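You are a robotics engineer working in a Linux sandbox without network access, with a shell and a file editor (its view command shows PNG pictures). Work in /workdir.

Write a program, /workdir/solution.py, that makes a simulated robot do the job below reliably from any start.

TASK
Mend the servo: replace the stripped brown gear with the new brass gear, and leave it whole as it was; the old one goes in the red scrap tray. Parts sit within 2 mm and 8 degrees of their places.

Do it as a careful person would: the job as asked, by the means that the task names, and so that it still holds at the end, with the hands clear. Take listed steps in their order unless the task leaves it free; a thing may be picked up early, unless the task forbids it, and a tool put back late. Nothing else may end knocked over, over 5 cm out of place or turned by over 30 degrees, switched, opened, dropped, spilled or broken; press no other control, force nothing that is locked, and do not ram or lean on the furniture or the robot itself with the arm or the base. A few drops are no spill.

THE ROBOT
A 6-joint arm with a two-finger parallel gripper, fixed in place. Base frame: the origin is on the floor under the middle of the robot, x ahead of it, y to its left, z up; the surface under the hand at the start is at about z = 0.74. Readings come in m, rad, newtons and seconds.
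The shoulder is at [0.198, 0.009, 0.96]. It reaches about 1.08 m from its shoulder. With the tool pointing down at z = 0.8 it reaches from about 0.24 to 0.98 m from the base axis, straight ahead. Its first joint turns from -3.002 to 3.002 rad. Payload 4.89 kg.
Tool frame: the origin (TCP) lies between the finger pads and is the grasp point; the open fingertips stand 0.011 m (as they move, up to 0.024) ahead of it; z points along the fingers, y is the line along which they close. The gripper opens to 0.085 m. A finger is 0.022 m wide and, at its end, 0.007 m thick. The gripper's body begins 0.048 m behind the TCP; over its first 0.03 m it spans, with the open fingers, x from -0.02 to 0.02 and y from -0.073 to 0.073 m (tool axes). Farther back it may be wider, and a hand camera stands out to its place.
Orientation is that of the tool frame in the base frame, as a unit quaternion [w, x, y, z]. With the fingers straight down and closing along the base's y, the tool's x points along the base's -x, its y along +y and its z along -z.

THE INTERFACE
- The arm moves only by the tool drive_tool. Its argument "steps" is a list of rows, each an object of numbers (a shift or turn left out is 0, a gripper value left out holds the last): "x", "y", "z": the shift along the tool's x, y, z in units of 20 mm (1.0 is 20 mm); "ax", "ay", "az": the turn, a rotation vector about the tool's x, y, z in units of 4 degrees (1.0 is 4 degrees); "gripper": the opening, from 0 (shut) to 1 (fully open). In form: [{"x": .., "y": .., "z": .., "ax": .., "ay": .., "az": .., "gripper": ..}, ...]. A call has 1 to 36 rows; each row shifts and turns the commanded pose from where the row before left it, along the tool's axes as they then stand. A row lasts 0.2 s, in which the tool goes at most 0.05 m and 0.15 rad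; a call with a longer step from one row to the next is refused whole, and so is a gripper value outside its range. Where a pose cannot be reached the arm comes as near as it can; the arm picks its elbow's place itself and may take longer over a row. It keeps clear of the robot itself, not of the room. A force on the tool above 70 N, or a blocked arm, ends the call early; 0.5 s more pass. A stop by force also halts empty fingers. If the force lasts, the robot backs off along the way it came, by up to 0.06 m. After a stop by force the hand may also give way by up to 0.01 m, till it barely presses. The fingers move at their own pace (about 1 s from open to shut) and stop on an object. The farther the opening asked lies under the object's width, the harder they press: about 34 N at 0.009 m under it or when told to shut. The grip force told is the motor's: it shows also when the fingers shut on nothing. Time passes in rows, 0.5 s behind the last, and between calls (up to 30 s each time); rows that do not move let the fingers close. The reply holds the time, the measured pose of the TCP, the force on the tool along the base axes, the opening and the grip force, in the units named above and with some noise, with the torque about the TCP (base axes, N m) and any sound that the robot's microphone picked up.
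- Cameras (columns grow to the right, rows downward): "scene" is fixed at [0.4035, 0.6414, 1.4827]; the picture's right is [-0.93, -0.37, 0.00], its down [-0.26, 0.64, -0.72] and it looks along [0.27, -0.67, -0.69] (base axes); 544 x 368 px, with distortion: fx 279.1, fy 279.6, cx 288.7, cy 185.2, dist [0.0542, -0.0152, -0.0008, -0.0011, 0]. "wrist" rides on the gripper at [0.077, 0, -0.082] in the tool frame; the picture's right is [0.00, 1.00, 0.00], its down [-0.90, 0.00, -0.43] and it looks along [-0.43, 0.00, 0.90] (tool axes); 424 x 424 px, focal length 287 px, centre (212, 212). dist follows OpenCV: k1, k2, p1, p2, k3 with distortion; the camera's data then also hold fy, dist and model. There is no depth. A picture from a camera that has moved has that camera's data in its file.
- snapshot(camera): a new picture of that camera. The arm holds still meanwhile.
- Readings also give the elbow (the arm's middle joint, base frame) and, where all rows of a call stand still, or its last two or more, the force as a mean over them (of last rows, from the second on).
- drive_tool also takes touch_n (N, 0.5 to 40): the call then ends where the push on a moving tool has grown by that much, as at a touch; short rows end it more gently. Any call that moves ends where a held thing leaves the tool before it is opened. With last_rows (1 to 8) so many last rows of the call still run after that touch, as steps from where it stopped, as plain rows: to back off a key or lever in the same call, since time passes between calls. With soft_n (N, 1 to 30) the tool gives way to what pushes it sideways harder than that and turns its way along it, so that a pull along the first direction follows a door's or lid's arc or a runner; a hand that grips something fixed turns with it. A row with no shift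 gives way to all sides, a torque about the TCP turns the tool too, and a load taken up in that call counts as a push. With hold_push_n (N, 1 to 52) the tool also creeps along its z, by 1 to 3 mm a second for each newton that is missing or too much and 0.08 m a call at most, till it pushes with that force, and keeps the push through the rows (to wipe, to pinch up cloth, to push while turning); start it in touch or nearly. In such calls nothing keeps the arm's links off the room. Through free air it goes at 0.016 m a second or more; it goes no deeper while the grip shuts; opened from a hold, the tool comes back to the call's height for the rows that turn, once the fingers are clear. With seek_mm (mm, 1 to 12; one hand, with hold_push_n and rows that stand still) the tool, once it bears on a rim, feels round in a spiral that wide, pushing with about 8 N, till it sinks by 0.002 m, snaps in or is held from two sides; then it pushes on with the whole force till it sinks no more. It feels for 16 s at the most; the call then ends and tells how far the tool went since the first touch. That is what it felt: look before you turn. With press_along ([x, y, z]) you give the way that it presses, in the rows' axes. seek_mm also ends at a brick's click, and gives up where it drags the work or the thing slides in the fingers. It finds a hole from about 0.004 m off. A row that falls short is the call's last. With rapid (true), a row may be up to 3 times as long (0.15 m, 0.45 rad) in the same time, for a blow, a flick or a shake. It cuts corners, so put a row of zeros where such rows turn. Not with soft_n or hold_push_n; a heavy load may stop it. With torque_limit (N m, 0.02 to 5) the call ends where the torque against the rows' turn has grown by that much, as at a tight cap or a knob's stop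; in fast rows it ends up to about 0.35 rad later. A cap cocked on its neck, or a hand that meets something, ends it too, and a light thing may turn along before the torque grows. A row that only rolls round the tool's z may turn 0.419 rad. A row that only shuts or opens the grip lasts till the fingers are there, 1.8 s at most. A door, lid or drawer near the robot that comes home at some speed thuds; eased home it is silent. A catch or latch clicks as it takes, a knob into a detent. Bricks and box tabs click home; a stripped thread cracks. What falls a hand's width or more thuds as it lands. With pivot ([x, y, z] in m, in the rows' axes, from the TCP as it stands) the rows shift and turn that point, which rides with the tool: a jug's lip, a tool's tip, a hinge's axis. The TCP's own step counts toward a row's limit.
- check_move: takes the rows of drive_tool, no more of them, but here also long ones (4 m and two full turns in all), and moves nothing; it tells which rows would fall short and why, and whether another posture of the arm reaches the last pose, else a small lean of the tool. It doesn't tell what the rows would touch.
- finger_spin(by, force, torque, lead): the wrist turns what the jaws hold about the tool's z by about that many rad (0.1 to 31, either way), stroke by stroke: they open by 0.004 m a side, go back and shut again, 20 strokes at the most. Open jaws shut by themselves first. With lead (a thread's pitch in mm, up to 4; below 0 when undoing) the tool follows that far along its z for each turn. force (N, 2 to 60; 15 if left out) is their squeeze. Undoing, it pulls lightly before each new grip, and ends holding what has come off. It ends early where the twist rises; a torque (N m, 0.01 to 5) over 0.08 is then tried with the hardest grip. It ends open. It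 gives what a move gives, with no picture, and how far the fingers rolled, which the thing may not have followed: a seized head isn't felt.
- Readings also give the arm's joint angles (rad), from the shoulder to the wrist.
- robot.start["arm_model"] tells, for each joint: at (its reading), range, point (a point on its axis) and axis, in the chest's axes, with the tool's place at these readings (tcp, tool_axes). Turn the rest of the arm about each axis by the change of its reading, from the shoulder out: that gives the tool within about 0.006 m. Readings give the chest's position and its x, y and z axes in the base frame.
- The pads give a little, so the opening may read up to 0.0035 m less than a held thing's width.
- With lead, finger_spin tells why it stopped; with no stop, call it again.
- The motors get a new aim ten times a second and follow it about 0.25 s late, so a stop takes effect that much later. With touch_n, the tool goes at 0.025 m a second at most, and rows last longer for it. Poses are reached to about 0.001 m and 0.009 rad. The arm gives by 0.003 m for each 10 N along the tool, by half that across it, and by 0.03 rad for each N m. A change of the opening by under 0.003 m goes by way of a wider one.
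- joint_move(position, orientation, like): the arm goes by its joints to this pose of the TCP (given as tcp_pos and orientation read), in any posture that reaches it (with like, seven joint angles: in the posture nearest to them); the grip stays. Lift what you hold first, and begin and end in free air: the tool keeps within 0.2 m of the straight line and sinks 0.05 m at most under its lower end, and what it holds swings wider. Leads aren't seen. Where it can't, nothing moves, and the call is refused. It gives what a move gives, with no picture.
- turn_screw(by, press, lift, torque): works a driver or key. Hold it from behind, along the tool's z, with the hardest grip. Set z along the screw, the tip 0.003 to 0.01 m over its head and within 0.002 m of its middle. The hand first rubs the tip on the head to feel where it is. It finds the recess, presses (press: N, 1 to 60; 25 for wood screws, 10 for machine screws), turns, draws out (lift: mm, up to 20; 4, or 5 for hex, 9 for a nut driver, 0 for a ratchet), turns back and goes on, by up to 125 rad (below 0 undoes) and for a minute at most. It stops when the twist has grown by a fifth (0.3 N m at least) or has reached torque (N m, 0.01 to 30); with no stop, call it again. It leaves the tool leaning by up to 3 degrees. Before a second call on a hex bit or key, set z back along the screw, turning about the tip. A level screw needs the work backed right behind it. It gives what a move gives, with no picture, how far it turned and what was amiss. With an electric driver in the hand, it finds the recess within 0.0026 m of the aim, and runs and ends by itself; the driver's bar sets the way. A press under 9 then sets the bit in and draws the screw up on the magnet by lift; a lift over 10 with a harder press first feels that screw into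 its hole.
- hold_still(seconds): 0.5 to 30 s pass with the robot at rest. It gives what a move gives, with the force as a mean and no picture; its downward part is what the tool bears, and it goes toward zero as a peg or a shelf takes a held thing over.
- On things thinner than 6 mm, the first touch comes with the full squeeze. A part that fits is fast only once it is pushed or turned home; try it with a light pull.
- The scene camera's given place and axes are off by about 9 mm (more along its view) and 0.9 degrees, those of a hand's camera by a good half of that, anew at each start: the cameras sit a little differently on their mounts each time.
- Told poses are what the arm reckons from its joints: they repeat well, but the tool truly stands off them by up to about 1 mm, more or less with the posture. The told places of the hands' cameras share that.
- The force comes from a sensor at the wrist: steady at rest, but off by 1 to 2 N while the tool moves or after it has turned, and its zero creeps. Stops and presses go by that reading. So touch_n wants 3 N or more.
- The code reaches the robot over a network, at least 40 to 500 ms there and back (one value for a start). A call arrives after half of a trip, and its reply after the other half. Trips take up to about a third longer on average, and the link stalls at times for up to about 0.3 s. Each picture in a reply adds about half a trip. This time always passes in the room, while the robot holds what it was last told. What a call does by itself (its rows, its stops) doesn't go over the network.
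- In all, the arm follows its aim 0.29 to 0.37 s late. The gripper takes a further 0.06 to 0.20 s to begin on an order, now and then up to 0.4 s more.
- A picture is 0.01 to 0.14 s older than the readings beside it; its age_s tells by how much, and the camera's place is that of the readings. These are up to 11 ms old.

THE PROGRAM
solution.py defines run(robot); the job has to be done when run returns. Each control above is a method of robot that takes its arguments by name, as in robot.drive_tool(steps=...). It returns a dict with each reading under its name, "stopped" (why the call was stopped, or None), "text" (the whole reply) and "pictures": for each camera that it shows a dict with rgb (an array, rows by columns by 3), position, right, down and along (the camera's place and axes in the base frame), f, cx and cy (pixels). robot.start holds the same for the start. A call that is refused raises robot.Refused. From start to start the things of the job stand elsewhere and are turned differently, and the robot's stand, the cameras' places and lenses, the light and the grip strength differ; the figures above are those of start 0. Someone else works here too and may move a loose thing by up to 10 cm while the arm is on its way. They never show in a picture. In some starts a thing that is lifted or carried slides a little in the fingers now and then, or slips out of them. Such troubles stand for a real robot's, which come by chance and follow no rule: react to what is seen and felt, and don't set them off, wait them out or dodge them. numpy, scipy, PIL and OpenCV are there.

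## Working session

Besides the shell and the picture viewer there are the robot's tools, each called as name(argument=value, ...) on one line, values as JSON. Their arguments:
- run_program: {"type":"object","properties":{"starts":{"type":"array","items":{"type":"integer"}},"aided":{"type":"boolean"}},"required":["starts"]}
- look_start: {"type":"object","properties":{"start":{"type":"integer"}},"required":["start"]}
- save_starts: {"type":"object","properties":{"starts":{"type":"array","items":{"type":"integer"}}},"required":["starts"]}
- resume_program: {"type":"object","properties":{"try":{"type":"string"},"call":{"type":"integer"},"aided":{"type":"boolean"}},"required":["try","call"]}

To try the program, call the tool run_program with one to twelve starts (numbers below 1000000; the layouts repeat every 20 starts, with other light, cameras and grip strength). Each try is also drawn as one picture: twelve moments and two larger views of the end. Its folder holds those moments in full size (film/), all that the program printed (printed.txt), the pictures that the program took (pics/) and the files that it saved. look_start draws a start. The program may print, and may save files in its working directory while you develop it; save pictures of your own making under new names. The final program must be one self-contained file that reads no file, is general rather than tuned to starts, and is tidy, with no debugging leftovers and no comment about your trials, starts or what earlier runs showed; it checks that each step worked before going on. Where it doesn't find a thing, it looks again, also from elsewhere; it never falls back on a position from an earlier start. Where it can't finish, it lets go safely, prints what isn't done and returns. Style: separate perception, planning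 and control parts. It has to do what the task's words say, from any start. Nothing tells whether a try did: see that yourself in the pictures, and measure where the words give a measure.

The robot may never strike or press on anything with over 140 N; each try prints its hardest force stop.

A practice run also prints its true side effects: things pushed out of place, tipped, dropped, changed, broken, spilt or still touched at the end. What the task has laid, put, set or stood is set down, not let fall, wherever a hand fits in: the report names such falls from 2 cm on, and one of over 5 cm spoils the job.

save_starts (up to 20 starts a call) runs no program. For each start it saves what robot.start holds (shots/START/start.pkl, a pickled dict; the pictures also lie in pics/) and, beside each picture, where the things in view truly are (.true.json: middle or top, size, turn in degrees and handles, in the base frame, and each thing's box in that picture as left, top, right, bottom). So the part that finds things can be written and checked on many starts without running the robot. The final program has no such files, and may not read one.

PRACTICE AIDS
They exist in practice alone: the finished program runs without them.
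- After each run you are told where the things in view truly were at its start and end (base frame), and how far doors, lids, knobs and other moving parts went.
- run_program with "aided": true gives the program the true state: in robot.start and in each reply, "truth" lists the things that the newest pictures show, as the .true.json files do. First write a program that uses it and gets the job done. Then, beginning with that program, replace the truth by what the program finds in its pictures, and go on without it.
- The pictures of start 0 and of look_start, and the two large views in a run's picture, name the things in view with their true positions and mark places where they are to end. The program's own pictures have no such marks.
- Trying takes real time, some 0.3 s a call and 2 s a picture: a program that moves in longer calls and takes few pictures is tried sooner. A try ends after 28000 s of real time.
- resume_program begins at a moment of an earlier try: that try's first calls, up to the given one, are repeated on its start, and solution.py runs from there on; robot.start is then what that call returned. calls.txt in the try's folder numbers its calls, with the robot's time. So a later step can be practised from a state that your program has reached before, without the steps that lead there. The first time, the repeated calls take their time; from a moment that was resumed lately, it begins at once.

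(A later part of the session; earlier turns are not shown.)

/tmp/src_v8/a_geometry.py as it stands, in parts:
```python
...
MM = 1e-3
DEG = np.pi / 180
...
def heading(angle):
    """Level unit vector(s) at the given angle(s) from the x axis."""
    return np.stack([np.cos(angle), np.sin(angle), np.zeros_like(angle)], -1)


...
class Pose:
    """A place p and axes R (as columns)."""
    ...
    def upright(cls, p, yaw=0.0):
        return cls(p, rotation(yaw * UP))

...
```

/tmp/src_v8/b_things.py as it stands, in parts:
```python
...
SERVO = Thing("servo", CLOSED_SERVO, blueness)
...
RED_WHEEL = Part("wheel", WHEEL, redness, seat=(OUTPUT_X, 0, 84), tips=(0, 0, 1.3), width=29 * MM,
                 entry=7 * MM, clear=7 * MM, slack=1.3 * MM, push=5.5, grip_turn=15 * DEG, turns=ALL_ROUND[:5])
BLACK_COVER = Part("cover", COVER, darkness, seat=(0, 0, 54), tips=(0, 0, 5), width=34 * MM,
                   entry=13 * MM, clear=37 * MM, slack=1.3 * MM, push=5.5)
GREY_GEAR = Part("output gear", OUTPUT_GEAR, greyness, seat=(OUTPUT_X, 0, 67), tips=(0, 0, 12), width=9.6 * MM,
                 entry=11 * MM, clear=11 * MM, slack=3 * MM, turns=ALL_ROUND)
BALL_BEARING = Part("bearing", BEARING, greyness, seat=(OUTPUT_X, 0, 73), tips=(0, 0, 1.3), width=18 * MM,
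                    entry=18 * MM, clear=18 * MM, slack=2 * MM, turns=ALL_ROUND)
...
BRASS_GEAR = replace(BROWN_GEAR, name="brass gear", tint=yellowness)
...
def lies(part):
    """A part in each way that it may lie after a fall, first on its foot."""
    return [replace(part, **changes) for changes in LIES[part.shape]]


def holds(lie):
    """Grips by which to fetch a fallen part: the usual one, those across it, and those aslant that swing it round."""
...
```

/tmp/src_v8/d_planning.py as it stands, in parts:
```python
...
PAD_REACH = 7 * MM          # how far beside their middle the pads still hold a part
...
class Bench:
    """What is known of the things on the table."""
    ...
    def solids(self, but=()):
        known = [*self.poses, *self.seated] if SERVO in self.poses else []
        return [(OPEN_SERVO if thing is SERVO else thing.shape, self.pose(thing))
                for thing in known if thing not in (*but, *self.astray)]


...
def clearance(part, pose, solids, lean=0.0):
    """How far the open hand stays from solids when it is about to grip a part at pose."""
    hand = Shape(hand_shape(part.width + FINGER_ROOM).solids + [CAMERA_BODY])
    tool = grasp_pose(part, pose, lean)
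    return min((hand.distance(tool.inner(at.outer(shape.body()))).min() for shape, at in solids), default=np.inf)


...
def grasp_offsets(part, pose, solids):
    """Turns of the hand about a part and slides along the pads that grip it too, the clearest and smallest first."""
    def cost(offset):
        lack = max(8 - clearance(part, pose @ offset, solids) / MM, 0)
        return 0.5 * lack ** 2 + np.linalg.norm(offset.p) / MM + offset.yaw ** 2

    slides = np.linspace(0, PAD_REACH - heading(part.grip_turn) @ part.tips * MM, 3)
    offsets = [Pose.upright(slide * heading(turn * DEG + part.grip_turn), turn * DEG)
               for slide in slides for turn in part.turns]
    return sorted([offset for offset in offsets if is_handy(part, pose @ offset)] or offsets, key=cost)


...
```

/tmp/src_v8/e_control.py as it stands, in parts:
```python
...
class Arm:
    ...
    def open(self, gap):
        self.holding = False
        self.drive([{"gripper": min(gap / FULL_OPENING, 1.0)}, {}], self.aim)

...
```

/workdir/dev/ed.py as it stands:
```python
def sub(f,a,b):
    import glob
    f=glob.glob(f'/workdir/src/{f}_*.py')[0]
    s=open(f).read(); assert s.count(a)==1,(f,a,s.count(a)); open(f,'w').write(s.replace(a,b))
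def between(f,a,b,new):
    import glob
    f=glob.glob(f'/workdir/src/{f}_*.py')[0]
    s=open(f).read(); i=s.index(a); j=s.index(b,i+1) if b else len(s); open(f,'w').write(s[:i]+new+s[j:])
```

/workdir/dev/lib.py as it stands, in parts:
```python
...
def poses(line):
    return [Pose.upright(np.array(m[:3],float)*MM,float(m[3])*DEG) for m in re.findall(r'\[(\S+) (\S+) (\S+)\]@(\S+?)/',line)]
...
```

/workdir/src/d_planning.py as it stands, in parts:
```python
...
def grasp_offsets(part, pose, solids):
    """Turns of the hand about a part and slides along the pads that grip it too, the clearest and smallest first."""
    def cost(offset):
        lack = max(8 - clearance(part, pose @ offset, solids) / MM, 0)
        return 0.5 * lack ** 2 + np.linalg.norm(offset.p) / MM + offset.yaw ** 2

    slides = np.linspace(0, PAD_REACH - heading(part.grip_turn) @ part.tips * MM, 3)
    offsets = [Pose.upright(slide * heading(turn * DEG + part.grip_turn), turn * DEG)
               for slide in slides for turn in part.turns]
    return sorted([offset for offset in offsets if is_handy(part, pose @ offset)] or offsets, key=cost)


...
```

```bash
cd /workdir && cat > /tmp/e8.py <<'E'
exec(open('/workdir/dev/ed.py').read())
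sub('d','slides = np.linspace(0, PAD_REACH - heading(part.grip_turn) @ part.tips * MM, 3)','slides = np.linspace(1, -1, 5) * (PAD_REACH - heading(part.grip_turn) @ part.tips * MM)')
E
python /tmp/e8.py; python - <<'E'
exec(open('/workdir/dev/lib.py').read())
for p in (RED_WHEEL,BLACK_COVER,GREY_GEAR,BALL_BEARING,BRASS_GEAR):
    for l in lies(p):
        print(p.name,[(round((PAD_REACH - heading(h.grip_turn) @ h.tips * MM)/MM,1),round(heading(h.grip_turn)@h.tips,1)) for h in holds(l)])
b=Bench(); b.poses[SERVO]=Pose.upright([.5891,-.2793,.74],-44.4*DEG); b.seated={GREY_GEAR,BRASS_GEAR}
pose=Pose.upright([.52802,-.24131,.7392],-44.3*DEG)
t=time.time(); O=grasp_offsets(BALL_BEARING,pose,b.solids()); print(time.time()-t)
for o in O[:5]: print(o.p/MM,o.yaw/DEG,clearance(BALL_BEARING,pose@o,b.solids())/MM)
E
```

```text
wheel [(np.float64(7.0), np.float64(0.0)), (np.float64(7.0), np.float64(0.0))]
wheel [(np.float64(14.0), np.float64(-7.0)), (np.float64(14.0), np.float64(-7.0))]
wheel [(np.float64(7.0), np.float64(0.0)), (np.float64(7.0), np.float64(-0.0)), (np.float64(7.0), np.float64(-0.0)), (np.float64(7.0), np.float64(0.0))]
cover [(np.float64(7.0), np.float64(0.0)), (np.float64(7.0), np.float64(0.0))]
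cover [(np.float64(7.0), np.float64(0.0)), (np.float64(7.0), np.float64(0.0)), (np.float64(7.0), np.float64(0.0)), (np.float64(7.0), np.float64(0.0))]
cover [(np.float64(7.0), np.float64(0.0)), (np.float64(7.0), np.float64(0.0)), (np.float64(7.0), np.float64(0.0)), (np.float64(7.0), np.float64(0.0))]
output gear [(np.float64(7.0), np.float64(0.0)), (np.float64(7.0), np.float64(0.0))]
output gear [(np.float64(7.0), np.float64(0.0)), (np.float64(7.0), np.float64(0.0)), (np.float64(7.0), np.float64(0.0)), (np.float64(7.0), np.float64(0.0))]
bearing [(np.float64(7.0), np.float64(0.0)), (np.float64(7.0), np.float64(0.0))]
brass gear [(np.float64(5.0), np.float64(2.0)), (np.float64(5.0), np.float64(2.0))]
brass gear [(np.float64(12.0), np.float64(-5.0)), (np.float64(12.0), np.float64(-5.0))]
brass gear [(np.float64(12.0), np.float64(-5.0)), (np.float64(7.0), np.float64(0.0)), (np.float64(7.0), np.float64(0.0)), (np.float64(12.0), np.float64(-5.0))]
0.09247994422912598
[-7. -0. -0.] 0.0 6.675840267262256
[-3.5 -0.  -0. ] 0.0 3.1758402672622132
[0. 0. 0.] 0.0 -0.31393709516605234
[0. 0. 0.] 45.00000000000001 -2.658096334288363
[-2.47 -2.47 -0.  ] 45.00000000000001 -2.6132819199744772
```

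```bash
cd /workdir && cat > /tmp/e8.py <<'E'
exec(open('/workdir/dev/ed.py').read())
sub('d','''    slides = np.linspace(1, -1, 5) * (PAD_REACH - heading(part.grip_turn) @ part.tips * MM)
''','''    ends = np.array([PAD_REACH, -PAD_REACH]) - heading(part.grip_turn) @ part.tips * MM
''')
sub('d','for slide in slides for turn in part.turns]','for slide in (0, *ends / 2, *ends) for turn in part.turns]')
E
python /tmp/e8.py; grep -n -A12 "^def grasp_offsets" src/d_planning.py; sed -i 's/^_plan=\[(p,s).*$/_plan=[(p,s) for p in (RED_WHEEL,GREY_GEAR) for s in (True,False)]+[(BROWN_GEAR,True),(BRASS_GEAR,False)]/' /tmp/x_slip.py; dev/build.sh dev /tmp/x_slip.py
```

```text
125:def grasp_offsets(part, pose, solids):
126-    """Turns of the hand about a part and slides along the pads that grip it too, the clearest and smallest first."""
127-    def cost(offset):
128-        lack = max(8 - clearance(part, pose @ offset, solids) / MM, 0)
129-        return 0.5 * lack ** 2 + np.linalg.norm(offset.p) / MM + offset.yaw ** 2
130-
131-    ends = np.array([PAD_REACH, -PAD_REACH]) - heading(part.grip_turn) @ part.tips * MM
132-    offsets = [Pose.upright(slide * heading(turn * DEG + part.grip_turn), turn * DEG)
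133-               for slide in (0, *ends / 2, *ends) for turn in part.turns]
134-    return sorted([offset for offset in offsets if is_handy(part, pose @ offset)] or offsets, key=cost)
135-
136-
137-def roomiest_hold(lie, pose, solids):
1572 solution.py
```

run_program(starts=[24,25,26,27,28,29,30,31,32,33,34,35], aided=true)

```text
start 24: the program ran to its end; ended at 477 s after 249 calls; force stops 0; side effects: none; picture: runs/088_start24/film.png
truly, at the start (base frame, m): servo in its vice middle [0.407, 0.586, 0.779], turned -19.0 degrees; new brass gear middle [0.637, 0.499, 0.75], turned 0.0 degrees; black gear cover middle [0.407, 0.586, 0.808], turned -19.0 degrees; red servo wheel middle [0.392, 0.591, 0.829], turned -19.0 degrees; scrap tray top [0.205, 0.572, 0.744], turned 13.0 degrees; red scrap tray middle [0.205, 0.572, 0.755], turned 13.0 degrees
truly, at the end (base frame, m): servo in its vice middle [0.407, 0.586, 0.779], turned -19.0 degrees; silver second gear middle [0.392, 0.591, 0.803], turned -19.0 degrees; new brass gear middle [0.637, 0.499, 0.75], turned 0.0 degrees; grey output gear middle [0.324, 0.45, 0.748], turned -16.0 degrees; ball bearing middle [0.35, 0.534, 0.742], turned -19.0 degrees; black gear cover middle [0.447, 0.442, 0.754], turned -19.0 degrees; red servo wheel middle [0.377, 0.472, 0.745], turned -19.0 degrees; stripped brown gear middle [0.408, 0.586, 0.808], turned -19.0 degrees; scrap tray top [0.205, 0.572, 0.744], turned 13.0 degrees; servo leaflet middle [0.426, 0.8, 0.873], turned 2.0 degrees; red scrap tray middle [0.205, 0.572, 0.755], turned 13.0 degrees; white servo tray middle [0.615, 0.565, 0.749], turned 0.0 degrees
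Stopped: each try with the output gear failed. Not done: take off the output gear; put the brown gear in the scrap tray; fit the brass gear; fit the output gear; see that the bearing is on the output gear; fit the cover; fit the wheel; see that the brown gear is still in the scrap tray.
TRUTH ['wheel[24.7 -117.6 -84.0]@0/0', 'cover[84.7 -123.1 -54.0]@0/0', 'output[-18.2 -155.6 -74.0]@3/112', 'brass[244.9 -7.4 -58.0]@19/0', 'bearing[-21.0 -67.7 -73.0]@0/180', 'brown']; 51 pics cpu 9; DROP outpu 112 z0.748; pick(output gear); pick(output gear); pick(output gear); pick(output gear); pick(output gear); pick(output gear); pick(output gear); pick(output gear); pick(output gear); pick(output gear); pick(output gear)

start 25: the program ran to its end; ended at 593 s after 344 calls; force stops 0; side effects: servo worn was dropped, not set down; picture: runs/088_start25/film.png
truly, at the start (base frame, m): servo in its vice middle [0.578, -0.268, 0.779], turned -78.0 degrees; new brass gear middle [0.673, -0.438, 0.746], turned 174.0 degrees; black gear cover middle [0.578, -0.268, 0.808], turned -78.0 degrees; red servo wheel middle [0.575, -0.252, 0.829], turned -78.0 degrees; scrap tray top [0.712, -0.238, 0.744], turned 175.0 degrees; red scrap tray middle [0.712, -0.238, 0.755], turned 175.0 degrees; white servo tray middle [0.679, -0.591, 0.749], turned -92.0 degrees
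truly, at the end (base frame, m): servo in its vice middle [0.578, -0.268, 0.779], turned -78.0 degrees; grey output gear middle [0.575, -0.252, 0.819], turned -78.0 degrees; black gear cover middle [0.578, -0.268, 0.808], turned -78.0 degrees; red servo wheel middle [0.575, -0.252, 0.829], turned -78.0 degrees; stripped brown gear middle [0.684, -0.242, 0.75], turned -38.0 degrees; scrap tray top [0.712, -0.238, 0.744], turned 175.0 degrees; red scrap tray middle [0.712, -0.238, 0.755], turned 175.0 degrees; servo leaflet middle [0.914, -0.332, 0.873], turned -89.0 degrees
The servo is mended and the brown gear is in the scrap tray.
TRUTH ok; 80 pics cpu 25; DROP brown 0 z0.75; UNSCRAPPED; GEAR=0; DROP brass 0 z0.746; GEAR=0

start 26: the program ran to its end; ended at 592 s after 230 calls; force stops 0; side effects: none; picture: runs/088_start26/film.png
truly, at the start (base frame, m): servo in its vice middle [0.323, 0.546, 0.779], turned 7.0 degrees; black gear cover middle [0.323, 0.546, 0.808], turned 7.0 degrees; red servo wheel middle [0.307, 0.544, 0.829], turned 7.0 degrees; scrap tray top [0.162, 0.589, 0.744], turned 20.0 degrees; teal junior t-shirt middle [-0.199, 0.566, 0.778], its own corners (two of the hem, then the upper outer ends) [[-0.176, 0.559, 0.773], [-0.197, 0.592, 0.746], [-0.223, 0.507, 0.745], [-0.259, 0.662, 0.745]], the middle of its top edge [-0.268, 0.581, 0.746], 17% lying open; white laundry tub middle [-0.21, 0.56, 0.775], turned 90.0 degrees; red scrap tray middle [0.162, 0.589, 0.755], turned 20.0 degrees
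truly, at the end (base frame, m): servo in its vice middle [0.323, 0.546, 0.779], turned 7.0 degrees; black gear cover middle [0.323, 0.546, 0.808], turned 7.0 degrees; red servo wheel middle [0.304, 0.54, 0.833], turned 1.0 degrees; scrap tray top [0.162, 0.589, 0.744], turned 20.0 degrees; servo leaflet middle [0.332, 0.803, 0.873], turned 0.0 degrees; red scrap tray middle [0.162, 0.589, 0.755], turned 20.0 degrees
Stopped: the wheel was not found. Not done: take off the wheel; take off the cover; take off the output gear; put the brown gear in the scrap tray; fit the brass gear; fit the output gear; see that the bearing is on the output gear; fit the cover; fit the wheel; see that the brown gear is still in the scrap tray.
TRUTH ['wheel[-3.6 -3.6 -9.0]@-6/43', 'brass[297.0 -84.9 -58.0]@93/0', '?']; 104 pics cpu 235; DROP wheel 43 z0.833

start 27: the program ran to its end; ended at 653 s after 339 calls; force stops 0; side effects: none; picture: runs/088_start27/film.png
truly, at the start (base frame, m): servo in its vice middle [0.338, 0.6, 0.779], turned -25.0 degrees; new brass gear middle [0.543, 0.601, 0.75], turned -113.0 degrees; black gear cover middle [0.338, 0.6, 0.808], turned -25.0 degrees; red servo wheel middle [0.323, 0.607, 0.829], turned -25.0 degrees; scrap tray top [0.186, 0.618, 0.744], turned 0.0 degrees; teal junior t-shirt middle [-0.199, 0.566, 0.778], its own corners (two of the hem, then the upper outer ends) [[-0.176, 0.559, 0.773], [-0.197, 0.592, 0.746], [-0.223, 0.507, 0.745], [-0.259, 0.662, 0.745]], the middle of its top edge [-0.268, 0.581, 0.746], 17% lying open; white laundry tub middle [-0.21, 0.56, 0.775], turned 90.0 degrees
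truly, at the end (base frame, m): servo in its vice middle [0.338, 0.6, 0.779], turned -25.0 degrees; silver second gear middle [0.323, 0.607, 0.803], turned -25.0 degrees; new brass gear middle [0.339, 0.6, 0.808], turned 177.0 degrees; grey output gear middle [0.402, 0.532, 0.752], turned -13.0 degrees; ball bearing middle [0.402, 0.532, 0.748], turned -14.0 degrees; black gear cover middle [0.329, 0.479, 0.754], turned -25.0 degrees; red servo wheel middle [0.253, 0.445, 0.745], turned -27.0 degrees; stripped brown gear middle [0.186, 0.617, 0.75], turned 73.0 degrees; scrap tray top [0.186, 0.618, 0.744], turned 0.0 degrees; servo leaflet middle [0.424, 0.802, 0.873], turned 1.0 degrees; red scrap tray middle [0.186, 0.618, 0.755], turned 0.0 degrees; white servo tray middle [0.606, 0.572, 0.749], turned -3.0 degrees
Stopped: each try with the output gear failed. Not done: fit the output gear; see that the bearing is on the output gear; fit the cover; fit the wheel; see that the brown gear is still in the scrap tray.
TRUTH ['wheel[4.5 -176.4 -84.0]@-2/0', 'cover[43.0 -113.5 -54.0]@0/0', 'output[102.7 -34.6 -67.0]@12/0', 'bearing[102.7 -34.6 -67.0]@11/0']; 69 pics cpu 24; DROP wheel 0 z0.745; HEEL=0; DROP outpu 0 z0.752; GEAR=0; stopped in row 5: the held thing left the tool; UNFIT output gear; pick(output gear); UNFIT output gear; pick(output gear); UNFIT output gear; pick(output gear); UNFIT output gear; pick(output gear); UNFIT output gear; pick(output gear); UNFIT output gear; pick(output gear); UNFIT output gear; pick(output gear); UNFIT output gear; pick(output gear); UNFIT output gear; pick(output gear)

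start 28: the program ran to its end; ended at 928 s after 467 calls; force stops 0; side effects: none; picture: runs/088_start28/film.png
truly, at the start (base frame, m): servo in its vice middle [0.248, 0.634, 0.779], turned -8.0 degrees; new brass gear middle [0.327, 0.509, 0.746], turned -57.0 degrees; black gear cover middle [0.248, 0.634, 0.808], turned -8.0 degrees; red servo wheel middle [0.232, 0.636, 0.829], turned -8.0 degrees; scrap tray top [0.295, 0.379, 0.744], turned 90.0 degrees; teal junior t-shirt middle [-0.249, 0.566, 0.778], its own corners (two of the hem, then the upper outer ends) [[-0.226, 0.559, 0.773], [-0.247, 0.592, 0.746], [-0.273, 0.507, 0.745], [-0.309, 0.662, 0.745]], the middle of its top edge [-0.318, 0.581, 0.746], 17% lying open; white laundry tub middle [-0.26, 0.56, 0.775], turned 90.0 degrees
truly, at the end (base frame, m): servo in its vice middle [0.248, 0.634, 0.779], turned -8.0 degrees; black gear cover middle [0.248, 0.634, 0.808], turned -8.0 degrees; red servo wheel middle [0.232, 0.636, 0.829], turned -7.0 degrees; stripped brown gear middle [0.296, 0.379, 0.75], turned 52.0 degrees; scrap tray top [0.295, 0.379, 0.744], turned 90.0 degrees; red scrap tray middle [0.295, 0.379, 0.755], turned 90.0 degrees
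The servo is mended and the brown gear is in the scrap tray.
TRUTH ok; 105 pics cpu 62; DROP brass 0 z0.746; GEAR=0; DROP wheel 180 z0.745; _TOP=180; _TOP=180; _RIM=90; HEEL=0

start 29: the program ran to its end; ended at 898 s after 400 calls; force stops 0; side effects: servo horn is still touched; picture: runs/088_start29/film.png
truly, at the start (base frame, m): servo in its vice middle [0.677, -0.277, 0.779], turned -85.0 degrees; new brass gear middle [0.631, -0.472, 0.75], turned -48.0 degrees; black gear cover middle [0.677, -0.277, 0.808], turned -85.0 degrees; red servo wheel middle [0.676, -0.261, 0.829], turned -85.0 degrees; scrap tray top [0.7, -0.097, 0.744], turned -80.0 degrees; white servo tray middle [0.652, -0.517, 0.749], turned -95.0 degrees
truly, at the end (base frame, m): servo in its vice middle [0.677, -0.277, 0.779], turned -85.0 degrees; black gear cover middle [0.677, -0.277, 0.808], turned -86.0 degrees; stripped brown gear middle [0.702, -0.097, 0.75], turned -8.0 degrees; scrap tray top [0.7, -0.097, 0.744], turned -80.0 degrees; servo leaflet middle [0.907, -0.2, 0.873], turned -90.0 degrees; red scrap tray middle [0.7, -0.097, 0.755], turned -80.0 degrees
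Stopped: the wheel was not found. Not done: fit the wheel; see that the brown gear is still in the scrap tray.
TRUTH ['wheel[-250.4 -554.9 -684.0]@-74/0']; 117 pics cpu 219; DROP wheel 0 z0.745; HEEL=0; DROP wheel 0 z0.145

start 30: the program ran to its end; ended at 1178 s after 580 calls; force stops 0; side effects: servo worn was dropped, not set down; picture: runs/088_start30/film.png
truly, at the start (base frame, m): servo in its vice middle [0.372, 0.566, 0.779], turned -41.0 degrees; new brass gear middle [0.533, 0.416, 0.746], turned -163.0 degrees; black gear cover middle [0.372, 0.566, 0.808], turned -41.0 degrees; red servo wheel middle [0.36, 0.576, 0.829], turned -41.0 degrees; scrap tray top [0.152, 0.566, 0.744], turned 16.0 degrees; red scrap tray middle [0.152, 0.566, 0.755], turned 16.0 degrees
truly, at the end (base frame, m): servo in its vice middle [0.372, 0.566, 0.779], turned -41.0 degrees; black gear cover middle [0.372, 0.566, 0.808], turned -41.0 degrees; red servo wheel middle [0.359, 0.576, 0.829], turned -42.0 degrees; stripped brown gear middle [0.103, 0.589, 0.75], turned -173.0 degrees; scrap tray top [0.152, 0.568, 0.744], turned 16.0 degrees; red scrap tray middle [0.152, 0.568, 0.755], turned 16.0 degrees; servo leaflet middle [0.315, 0.819, 0.873], turned 1.0 degrees
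The servo is mended and the brown gear is in the scrap tray.
TRUTH ['brown']; 151 pics cpu 104; DROP outpu 112 z0.748; _RIM=112; _RIM=101; lower(); pick(output gear); _RIM=101; pick(output gear); _RIM=101; lower(); pick(output gear); _RIM=101; lower(); pick(output gear); _RIM=101; lower(); pick(output gear); _RIM=101; lower(); pick(output gear); _RIM=101; lower(); pick(output gear); _RIM=101; GEAR=0; DROP brown 0 z0.75; UNSCRAPPED; GEAR=0

start 31: the program ran to its end; ended at 1145 s after 438 calls; force stops 0; side effects: servo horn on the floor; picture: runs/088_start31/film.png
truly, at the start (base frame, m): servo in its vice middle [0.534, -0.283, 0.779], turned -48.0 degrees; new brass gear middle [0.665, -0.229, 0.746], turned 177.0 degrees; black gear cover middle [0.534, -0.283, 0.808], turned -48.0 degrees; red servo wheel middle [0.523, -0.271, 0.829], turned -48.0 degrees; scrap tray top [0.603, -0.067, 0.744], turned -84.0 degrees; white servo tray middle [0.615, -0.515, 0.749], turned -90.0 degrees; red scrap tray middle [0.603, -0.067, 0.755], turned -84.0 degrees
truly, at the end (base frame, m): servo in its vice middle [0.533, -0.283, 0.779], turned -48.0 degrees; black gear cover middle [0.533, -0.283, 0.808], turned -48.0 degrees; stripped brown gear middle [0.603, -0.068, 0.75], turned 106.0 degrees; scrap tray top [0.603, -0.067, 0.744], turned -84.0 degrees; red scrap tray middle [0.603, -0.067, 0.755], turned -84.0 degrees; teal junior t-shirt middle [0.616, 0.299, 0.778], its own corners (two of the hem, then the upper outer ends) [[0.609, 0.276, 0.773], [0.642, 0.297, 0.746], [0.557, 0.323, 0.745], [0.712, 0.36, 0.745]], the middle of its top edge [0.631, 0.369, 0.746], 17% lying open; white laundry tub middle [0.61, 0.31,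 0.775], turned 0.0 degrees
Stopped: the wheel was not found. Not done: fit the wheel; see that the brown gear is still in the scrap tray.
TRUTH ['wheel[11.3 603.0 -824.0]@-90/0']; 119 pics cpu 271; DROP brown 0 z0.746; UNSCRAPPED; GEAR=0; UNSCRAPPED; DROP wheel 28 z0.008

start 32: the program ran to its end; ended at 713 s after 391 calls; force stops 0; side effects: none; picture: runs/088_start32/film.png
truly, at the start (base frame, m): servo in its vice middle [0.661, -0.272, 0.779], turned -108.0 degrees; new brass gear middle [0.663, -0.154, 0.746], turned -43.0 degrees; black gear cover middle [0.661, -0.272, 0.808], turned -108.0 degrees; red servo wheel middle [0.666, -0.257, 0.829], turned -108.0 degrees; scrap tray top [0.776, -0.096, 0.744], turned -103.0 degrees; red scrap tray middle [0.776, -0.096, 0.755], turned -103.0 degrees; servo leaflet middle [0.962, -0.299, 0.873], turned -88.0 degrees
truly, at the end (base frame, m): servo in its vice middle [0.661, -0.272, 0.779], turned -108.0 degrees; grey output gear middle [0.666, -0.257, 0.819], turned -105.0 degrees; black gear cover middle [0.661, -0.272, 0.808], turned -108.0 degrees; red servo wheel middle [0.666, -0.256, 0.829], turned -153.0 degrees; stripped brown gear middle [0.777, -0.098, 0.75], turned -7.0 degrees; scrap tray top [0.776, -0.096, 0.744], turned -103.0 degrees; red scrap tray middle [0.776, -0.096, 0.755], turned -103.0 degrees; servo leaflet middle [0.962, -0.299, 0.873], turned -88.0 degrees
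The servo is mended and the brown gear is in the scrap tray.
TRUTH ['wheel[-0.8 -0.2 -0.0]@-45/0']; 92 pics cpu 44; DROP wheel 90 z0.755; _RIM=90; _RIM=90; HEEL=0; DROP outpu 0 z0.752; GEAR=0

start 33: the program ran to its end; ended at 659 s after 236 calls; force stops 0; side effects: none; picture: runs/088_start33/film.png
truly, at the start (base frame, m): servo in its vice middle [0.634, -0.299, 0.779], turned -115.0 degrees; new brass gear middle [0.553, -0.588, 0.75], turned -26.0 degrees; black gear cover middle [0.634, -0.299, 0.808], turned -115.0 degrees; red servo wheel middle [0.641, -0.284, 0.829], turned -115.0 degrees; scrap tray top [0.625, -0.132, 0.744], turned -113.0 degrees; teal junior t-shirt middle [0.616, 0.25, 0.778], its own corners (two of the hem, then the upper outer ends) [[0.609, 0.226, 0.773], [0.641, 0.248, 0.746], [0.557, 0.273, 0.745], [0.712, 0.31, 0.745]], the middle of its top edge [0.631, 0.319, 0.746], 17% lying open; white laundry tub middle [0.61, 0.26, 0.775], turned 0.0 degrees; red scrap tray middle [0.625, -0.132, 0.755], turned -113.0 degrees
truly, at the end (base frame, m): servo in its vice middle [0.634, -0.299, 0.779], turned -115.0 degrees; new brass gear middle [0.553, -0.588, 0.75], turned -26.0 degrees; black gear cover middle [0.634, -0.299, 0.808], turned -115.0 degrees; red servo wheel middle [0.643, -0.284, 0.833], turned -112.0 degrees; scrap tray top [0.625, -0.132, 0.744], turned -113.0 degrees; teal junior t-shirt middle [0.616, 0.25, 0.778], its own corners (two of the hem, then the upper outer ends) [[0.609, 0.226, 0.773], [0.641, 0.248, 0.746], [0.557, 0.273, 0.745], [0.712, 0.31, 0.745]], the middle of its top edge [0.631, 0.319, 0.746], 17% lying open; white laundry tub middle [0.61, 0.26, 0.775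], turned 0.0 degrees; red scrap tray middle [0.625, -0.132, 0.755], turned -113.0 degrees
Stopped: the wheel was not found. Not done: take off the wheel; take off the cover; take off the output gear; put the brown gear in the scrap tray; fit the brass gear; fit the output gear; see that the bearing is on the output gear; fit the cover; fit the wheel; see that the brown gear is still in the scrap tray.
TRUTH ['wheel[-1.4 1.8 -7.0]@3/33', 'brass[295.3 48.7 -58.0]@89/0', '?']; 107 pics cpu 227; DROP wheel 33 z0.833

start 34: the program ran to its end; ended at 1113 s after 590 calls; force stops 0; side effects: none; picture: runs/088_start34/film.png
truly, at the start (base frame, m): servo in its vice middle [0.605, -0.206, 0.779], turned -75.0 degrees; new brass gear middle [0.579, -0.374, 0.746], turned 14.0 degrees; grey output gear middle [0.6, -0.19, 0.819], turned -75.0 degrees; black gear cover middle [0.605, -0.206, 0.808], turned -75.0 degrees; red servo wheel middle [0.6, -0.19, 0.829], turned -75.0 degrees; scrap tray top [0.681, -0.043, 0.744], turned -82.0 degrees; red scrap tray middle [0.681, -0.043, 0.755], turned -82.0 degrees; teal junior t-shirt middle [0.666, 0.299, 0.778], its own corners (two of the hem, then the upper outer ends) [[0.659, 0.276, 0.773], [0.692, 0.297, 0.746], [0.607, 0.323, 0.745], [0.762, 0.36, 0.745]], the middle of its top edge [0.681, 0.369, 0.746], 17% lying open; servo leaflet middle [0.903, -0.254, 0.873], turned -86.0 degrees; white laundry tub middle [0.66, 0.31, 0.775], turned 0.0 degrees
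truly, at the end (base frame, m): servo in its vice middle [0.604, -0.206, 0.779], turned -75.0 degrees; grey output gear middle [0.6, -0.19, 0.819], turned -76.0 degrees; black gear cover middle [0.604, -0.206, 0.808], turned -75.0 degrees; red servo wheel middle [0.6, -0.19, 0.829], turned 150.0 degrees; stripped brown gear middle [0.681, -0.042, 0.75], turned 115.0 degrees; scrap tray top [0.681, -0.043, 0.744], turned -82.0 degrees; red scrap tray middle [0.681, -0.043, 0.755], turned -82.0 degrees; servo leaflet middle [0.903, -0.254, 0.873], turned -86.0 degrees
The servo is mended and the brown gear is in the scrap tray.
TRUTH ['wheel[-0.5 0.3 -0.0]@-135/0']; 145 pics cpu 91; DROP brown 131 z0.747; UNSCRAPPED; _RIM=131; stopped in row 1: the held thing left the tool; UNSCRAPPED; GEAR=0; UNSCRAPPED; pick(brass gear); GEAR=0; DROP wheel 180 z0.745; _TOP=180; stopped in row 7: the held thing left the tool; _TOP=180; stopped in row 19: the held thing left the tool; _TOP=180; _TOP=180; _RIM=90; HEEL=0

start 35: the program ran to its end; ended at 1642 s after 904 calls; force stops 0; side effects: none; picture: runs/088_start35/film.png
truly, at the start (base frame, m): servo in its vice middle [0.526, -0.296, 0.779], turned -84.0 degrees; new brass gear middle [0.635, -0.374, 0.746], turned 135.0 degrees; black gear cover middle [0.526, -0.296, 0.808], turned -84.0 degrees; red servo wheel middle [0.525, -0.28, 0.829], turned -84.0 degrees; scrap tray top [0.66, -0.269, 0.744], turned -13.0 degrees; white servo tray middle [0.607, -0.532, 0.749], turned -89.0 degrees
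truly, at the end (base frame, m): servo in its vice middle [0.526, -0.296, 0.779], turned -84.0 degrees; white first gear middle [0.526, -0.297, 0.798], turned -83.0 degrees; silver second gear middle [0.525, -0.28, 0.803], turned -84.0 degrees; new brass gear middle [0.635, -0.374, 0.746], turned 135.0 degrees; grey output gear middle [0.444, -0.208, 0.752], turned -84.0 degrees; ball bearing middle [0.444, -0.208, 0.748], turned -84.0 degrees; black gear cover middle [0.414, -0.318, 0.754], turned -84.0 degrees; red servo wheel middle [0.525, -0.187, 0.745], turned -84.0 degrees; stripped brown gear middle [0.587, -0.212, 0.751], turned -94.0 degrees; scrap tray top [0.662, -0.27, 0.744], turned -11.0 degrees; servo leaflet middle [0.849, -0.256, 0.873], turned -91.0 degrees; teal junior t-shirt middle [0.616, 0.3, 0.778], its own corners (two of the hem, then the upper outer ends) [[0.609, 0.276, 0.773], [0.641, 0.298, 0.746], [0.557, 0.323, 0.745], [0.711, 0.36, 0.745]], the middle of its top edge [0.631, 0.369, 0.746], 17% lying open
Stopped: the brown gear was not found. Not done: put the brown gear in the scrap tray; fit the brass gear; fit the output gear; see that the bearing is on the output gear; fit the cover; fit the wheel; see that the brown gear is still in the scrap tray.
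TRUTH ['wheel[-92.5 10.4 -84.0]@-0/0', 'cover[10.2 -113.7 -54.0]@-0/0', 'output[-80.1 -72.4 -67.0]@-0/0', 'brass[88.1 100.2 -62.0]@-141/0', 'bearing[-80.1 -72.4 -67.0]@-0/0', 'brown']; 411 pics cpu 373; DROP brown 90 z0.751; UNSCRAPPED
```

```bash
cd /workdir && for r in 088_start24 088_start27; do n=$(grep -n "> note_slip(output" runs/$r/log.txt | tail -1 | cut -d: -f1); sed -n "$n,+60p" runs/$r/log.txt | grep -v " n[0-9]* \[" | cut -c1-175 | head -32; echo; done; cat /tmp/c6.py
```

```text
> note_slip(output gear)
  > sees_seated(output gear)
    pic 26
    = recognise(view26, OUTPUT_GEAR, [391.93 591.66 807.00]@-19.4/0.0, 0.0050, 0.4189) -> ([389.68 590.46 807.00]@-19.4/0.0, 0.7000)
    pic 27
    = recognise(view27, OUTPUT_GEAR, [389.68 590.46 807.00]@-19.4/0.0, 0.0080, 0.4189) -> ([390.43 589.91 807.00]@-19.4/0.0, 0.5522)
    = refine (view26, view27) OUTPUT_GEAR [389.45 590.14 808.34]@-19.4/0.0 -> ([389.71 590.03 807.88]@-19.4/0.0, 0.5608)
    > locate_seat(output gear)
      pic 28
      > check_servo(view28)
        = recognise(view28, OPEN_SERVO, [407.03 586.36 740.00]@-19.4/0.0, 0.0080, 0.1047) -> ([407.10 586.37 740.00]@-19.4/0.0, 0.9287)
      = check_servo(view28) -> True
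    = locate_seat(output gear) -> [392.02 591.69 807.00]@-19.4/0.0
  = sees_seated(output gear) -> True
= note_slip(output gear) -> None
> is_off(output gear)
= is_off(output gear) -> False
> take_off(output gear)
  > parking_place(output gear)
    pic 29
    = parking_pose(output gear, ., array, array) -> [297.26 501.37 740.00]@-19.4/0.0
  = parking_place(output gear) -> [297.26 501.37 740.00]@-19.4/0.0
  > pick(output gear)
    > locate_seat(output gear)
      pic 30
      > check_servo(view30)
        = recognise(view30, OPEN_SERVO, [407.10 586.37 740.00]@-19.4/0.0, 0.0080, 0.1047) -> ([406.98 586.23 740.00]@-19.4/0.0, 0.9177)
      = check_servo(view30) -> True
    = locate_seat(output gear) -> [391.89 591.55 807.00]@-19.4/0.0
    = trim [0.2 0.0 -0.7] -> [0.2 0.0 -0.7] in 0
      223.4 n11t [392.0 591.7 842.9]@160.5/0.0 F[-0.1 0.8 0.1] g21.9  
    = lower(0.8435) -> True

> note_slip(output gear)
  > sees_seated(output gear)
    pic 57
    = recognise(view57, OUTPUT_GEAR, [323.04 606.96 807.40]@-25.4/0.0, 0.0050, 0.4189) -> ([320.87 606.05 807.40]@-25.4/0.0, 0.7665)
    pic 58
    = recognise(view58, OUTPUT_GEAR, [320.87 606.05 807.40]@-25.4/0.0, 0.0080, 0.4189) -> ([321.72 605.82 807.40]@-25.4/0.0, 0.6973)
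    = refine (view57, view58) OUTPUT_GEAR [320.96 605.94 808.18]@-25.4/0.0 -> ([320.88 605.92 807.92]@-25.4/0.0, 0.6444)
    > locate_seat(output gear)
      pic 59
      > check_servo(view59)
        = recognise(view59, OPEN_SERVO, [337.49 600.10 740.40]@-25.4/0.0, 0.0080, 0.1047) -> ([337.72 600.07 740.40]@-25.4/0.0, 0.9771)
      = check_servo(view59) -> True
    = locate_seat(output gear) -> [323.27 606.93 807.40]@-25.4/0.0
  = sees_seated(output gear) -> True
= note_slip(output gear) -> None
> is_fitted(output gear)
= is_fitted(output gear) -> False
> fit(output gear)
  > pick(output gear)
    > locate_seat(output gear)
      pic 60
      > check_servo(view60)
        = recognise(view60, OPEN_SERVO, [337.72 600.07 740.40]@-25.4/0.0, 0.0080, 0.1047) -> ([337.75 600.11 740.40]@-25.4/0.0, 0.9795)
      = check_servo(view60) -> True
    = locate_seat(output gear) -> [323.29 606.97 807.40]@-25.4/0.0
    = trim [0.2 0.0 -0.4] -> [0.2 0.0 -0.4] in 0
      519.6 n11t [323.7 607.1 843.7]@154.3/0.3 F[-0.2 -0.2 0.5] g21.9  
    = lower(0.8439) -> True
    = grip(0.0096) -> False
  = pick(output gear) -> False
= fit(output gear) -> None
> is_fitted(output gear)

exec(open('/workdir/dev/lib.py').read())
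from collections import defaultdict
D=defaultdict(list)
for r in [r.split('/')[-2] for a in ('065','045','082') for r in sorted(glob.glob(f'/workdir/runs/{a}*/log.txt'))]:
    P=pics(r)
    for l in open(f'/workdir/runs/{r}/log.txt'):
        m=re.search(r'= refine \(view(\d+), view(\d+)\) (GEAR|OUTPUT_GEAR) ',l)
        if m and poses(l)[-1].p[2]>.795 and P[int(m[1])]['tag']=='measurements' and P[0]['truth']:
            p=P[int(m[1])]; V=[mk(P[int(m[k])]) for k in (1,2)]; S=truth(p,'vice').at_height(p['table_z'])
            part=GREY_GEAR if m[3]=='GEAR' else BALL_BEARING; seat=S@Pose(np.array(part.seat)*MM)
            for v in V: v.hiders+=[(GEAR,S@Pose(np.array(BRASS_GEAR.seat)*MM))]+([(OUTPUT_GEAR,poses(l)[-1]),(OPEN_SERVO,S)] if part is BALL_BEARING else [])
            f,s1=recognise(V[0],part.shape,seat,(5 if part is GREY_GEAR else 25)*MM); po,s=triangulate(V,part.shape,f); o=(seat.inverse()@po).p/MM
            D[part.name,truth(p,part.name.split()[0]).p[2]>.8].append([min(s,s1),np.hypot(*o[:2]),o[2]])
for k,v in D.items():
    v=np.array(sorted(v)); print(k,len(v)); print(np.percentile(v,[0,50,100],axis=0).T if k[1] else v[-4:])
```

```bash
cd /workdir && r=088_start30; n=$(grep -n "> retrieve(output" runs/$r/log.txt | head -1 | cut -d: -f1); sed -n "$n,+620p" runs/$r/log.txt | grep -E "TOUCH|= find_astray|= locate\(|= pick|\|output|parking_pose|= grip" | cut -c1-200 | head -48
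```

```text
  = find_astray(output gear) -> (output gear, [307.85 539.95 741.35]@-128.3/0.0)
    = parking_pose(output gear, ., array, array) -> [324.52 348.55 739.90]@137.0/0.0
    = locate(output gear) -> [309.62 541.02 738.92]@-130.3/0.0
    = grip(0.0230) -> True
    289.5 n5 [316.9 548.9 884.3]@-130.2/32.8 F[1.4 -0.8 -0.2] g22.8   |output [305 535 871]@-40.0/80 |bearing [300 529 870]@-38.0/80
  = pick(output gear) -> True
      294.5 n20 [332.3 341.2 801.2]@137.2/32.9 F[5.1 1.5 3.0] g22.8   |output [319 354 788]@-133.0/80 |bearing [314 359 787]@-130.0/80
        297.1 n9t [332.8 341.5 776.7]@137.2/33.0 F[-0.1 0.2 -0.2] g22.8   |output [319 354 763]@-133.0/79 |bearing [314 359 763]@-130.0/79
        301.2 n26t [332.9 341.7 766.6]@137.2/33.0 F[0.2 -0.2 0.1] g22.8 stopped in row 17: TOUCH  |output [319 354 753]@-133.0/79 |bearing [314 359 753]@-130.0/79
        305.2 n2 [332.9 341.7 766.6]@137.2/33.0 F[-0.2 0.1 0.1] g35.7   |output [317 356 750]@-132.0/101 |bearing [312 361 750]@-135.0/100
  = find_astray(output gear) -> (output gear, [323.86 349.07 740.67]@134.2/0.0)
    = locate(output gear) -> [321.28 352.30 731.14]@139.3/0.0
      355.5 n11t [310.3 362.4 763.2]@-40.9/50.0 F[-0.3 0.1 1.1] g35.7 stopped in row 10: TOUCH 
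  = pick(output gear) -> False
  = find_astray(output gear) -> (output gear, [312.25 356.56 741.05]@-20.0/0.0)
    = locate(output gear) -> [307.52 353.86 756.73]@4.1/0.0
    = grip(0.0230) -> False
  = pick(output gear) -> False
  = find_astray(output gear) -> (output gear, [324.07 349.02 740.47]@138.1/0.0)
    = locate(output gear) -> [320.85 352.60 730.13]@149.4/0.0
      459.5 n11t [308.3 360.0 763.2]@-30.3/50.2 F[0.1 -0.2 1.4] g34.8 stopped in row 9: TOUCH 
  = pick(output gear) -> False
  = find_astray(output gear) -> (output gear, [323.65 348.53 740.94]@134.7/0.0)
    = locate(output gear) -> [321.07 352.42 730.16]@149.5/0.0
      513.4 n11t [308.2 360.2 763.3]@-30.6/49.9 F[0.1 -0.3 0.9] g34.8 stopped in row 9: TOUCH 
  = pick(output gear) -> False
  = find_astray(output gear) -> (output gear, [323.86 348.59 740.37]@135.4/0.0)
    = locate(output gear) -> [321.05 352.64 730.15]@151.4/0.0
      567.1 n11t [308.6 360.0 763.4]@-28.4/49.9 F[-0.1 0.0 1.8] g35.1 stopped in row 9: TOUCH 
  = pick(output gear) -> False
  = find_astray(output gear) -> (output gear, [323.90 348.87 740.00]@132.8/0.0)
    = locate(output gear) -> [321.83 352.58 731.95]@137.2/0.0
      620.9 n11t [311.1 362.9 763.0]@-42.5/49.9 F[0.1 -0.1 1.2] g34.8 stopped in row 10: TOUCH 
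  = pick(output gear) -> False
  = find_astray(output gear) -> (output gear, [323.73 348.52 739.85]@136.4/0.0)
    = locate(output gear) -> [321.08 352.34 730.36]@150.7/0.0
      672.4 n11t [307.7 359.6 763.2]@-29.0/49.8 F[0.0 0.3 1.2] g34.8 stopped in row 9: TOUCH 
  = pick(output gear) -> False
  = find_astray(output gear) -> (output gear, [324.19 348.96 740.48]@139.9/0.0)
    = locate(output gear) -> [323.55 349.19 738.63]@139.2/0.0
    = grip(0.0230) -> True
    754.1 n12 [333.1 340.9 884.9]@-40.5/32.1 F[-2.5 2.2 -1.9] g22.8   |output [323 350 877]@-131.0/19 |bearing [323 350 874]@-148.0/19
  = pick(output gear) -> True
      756.3 n7 [334.0 340.4 799.1]@-42.6/32.1 F[-2.1 2.2 -1.4] g22.8   |output [324 350 792]@-133.0/19 |bearing [324 349 788]@-150.0/19
        758.9 n9t [333.5 339.4 774.5]@-42.6/32.1 F[-0.3 -0.2 -0.5] g22.8   |output [324 349 767]@-133.0/19 |bearing [324 349 763]@-150.0/19
        762.2 n26t [333.4 339.6 766.3]@-42.6/32.1 F[0.1 0.3 0.0] g22.8 stopped in row 13: TOUCH  |output [324 349 759]@-133.0/19 |bearing [324 349 755]@-150.0/19
```

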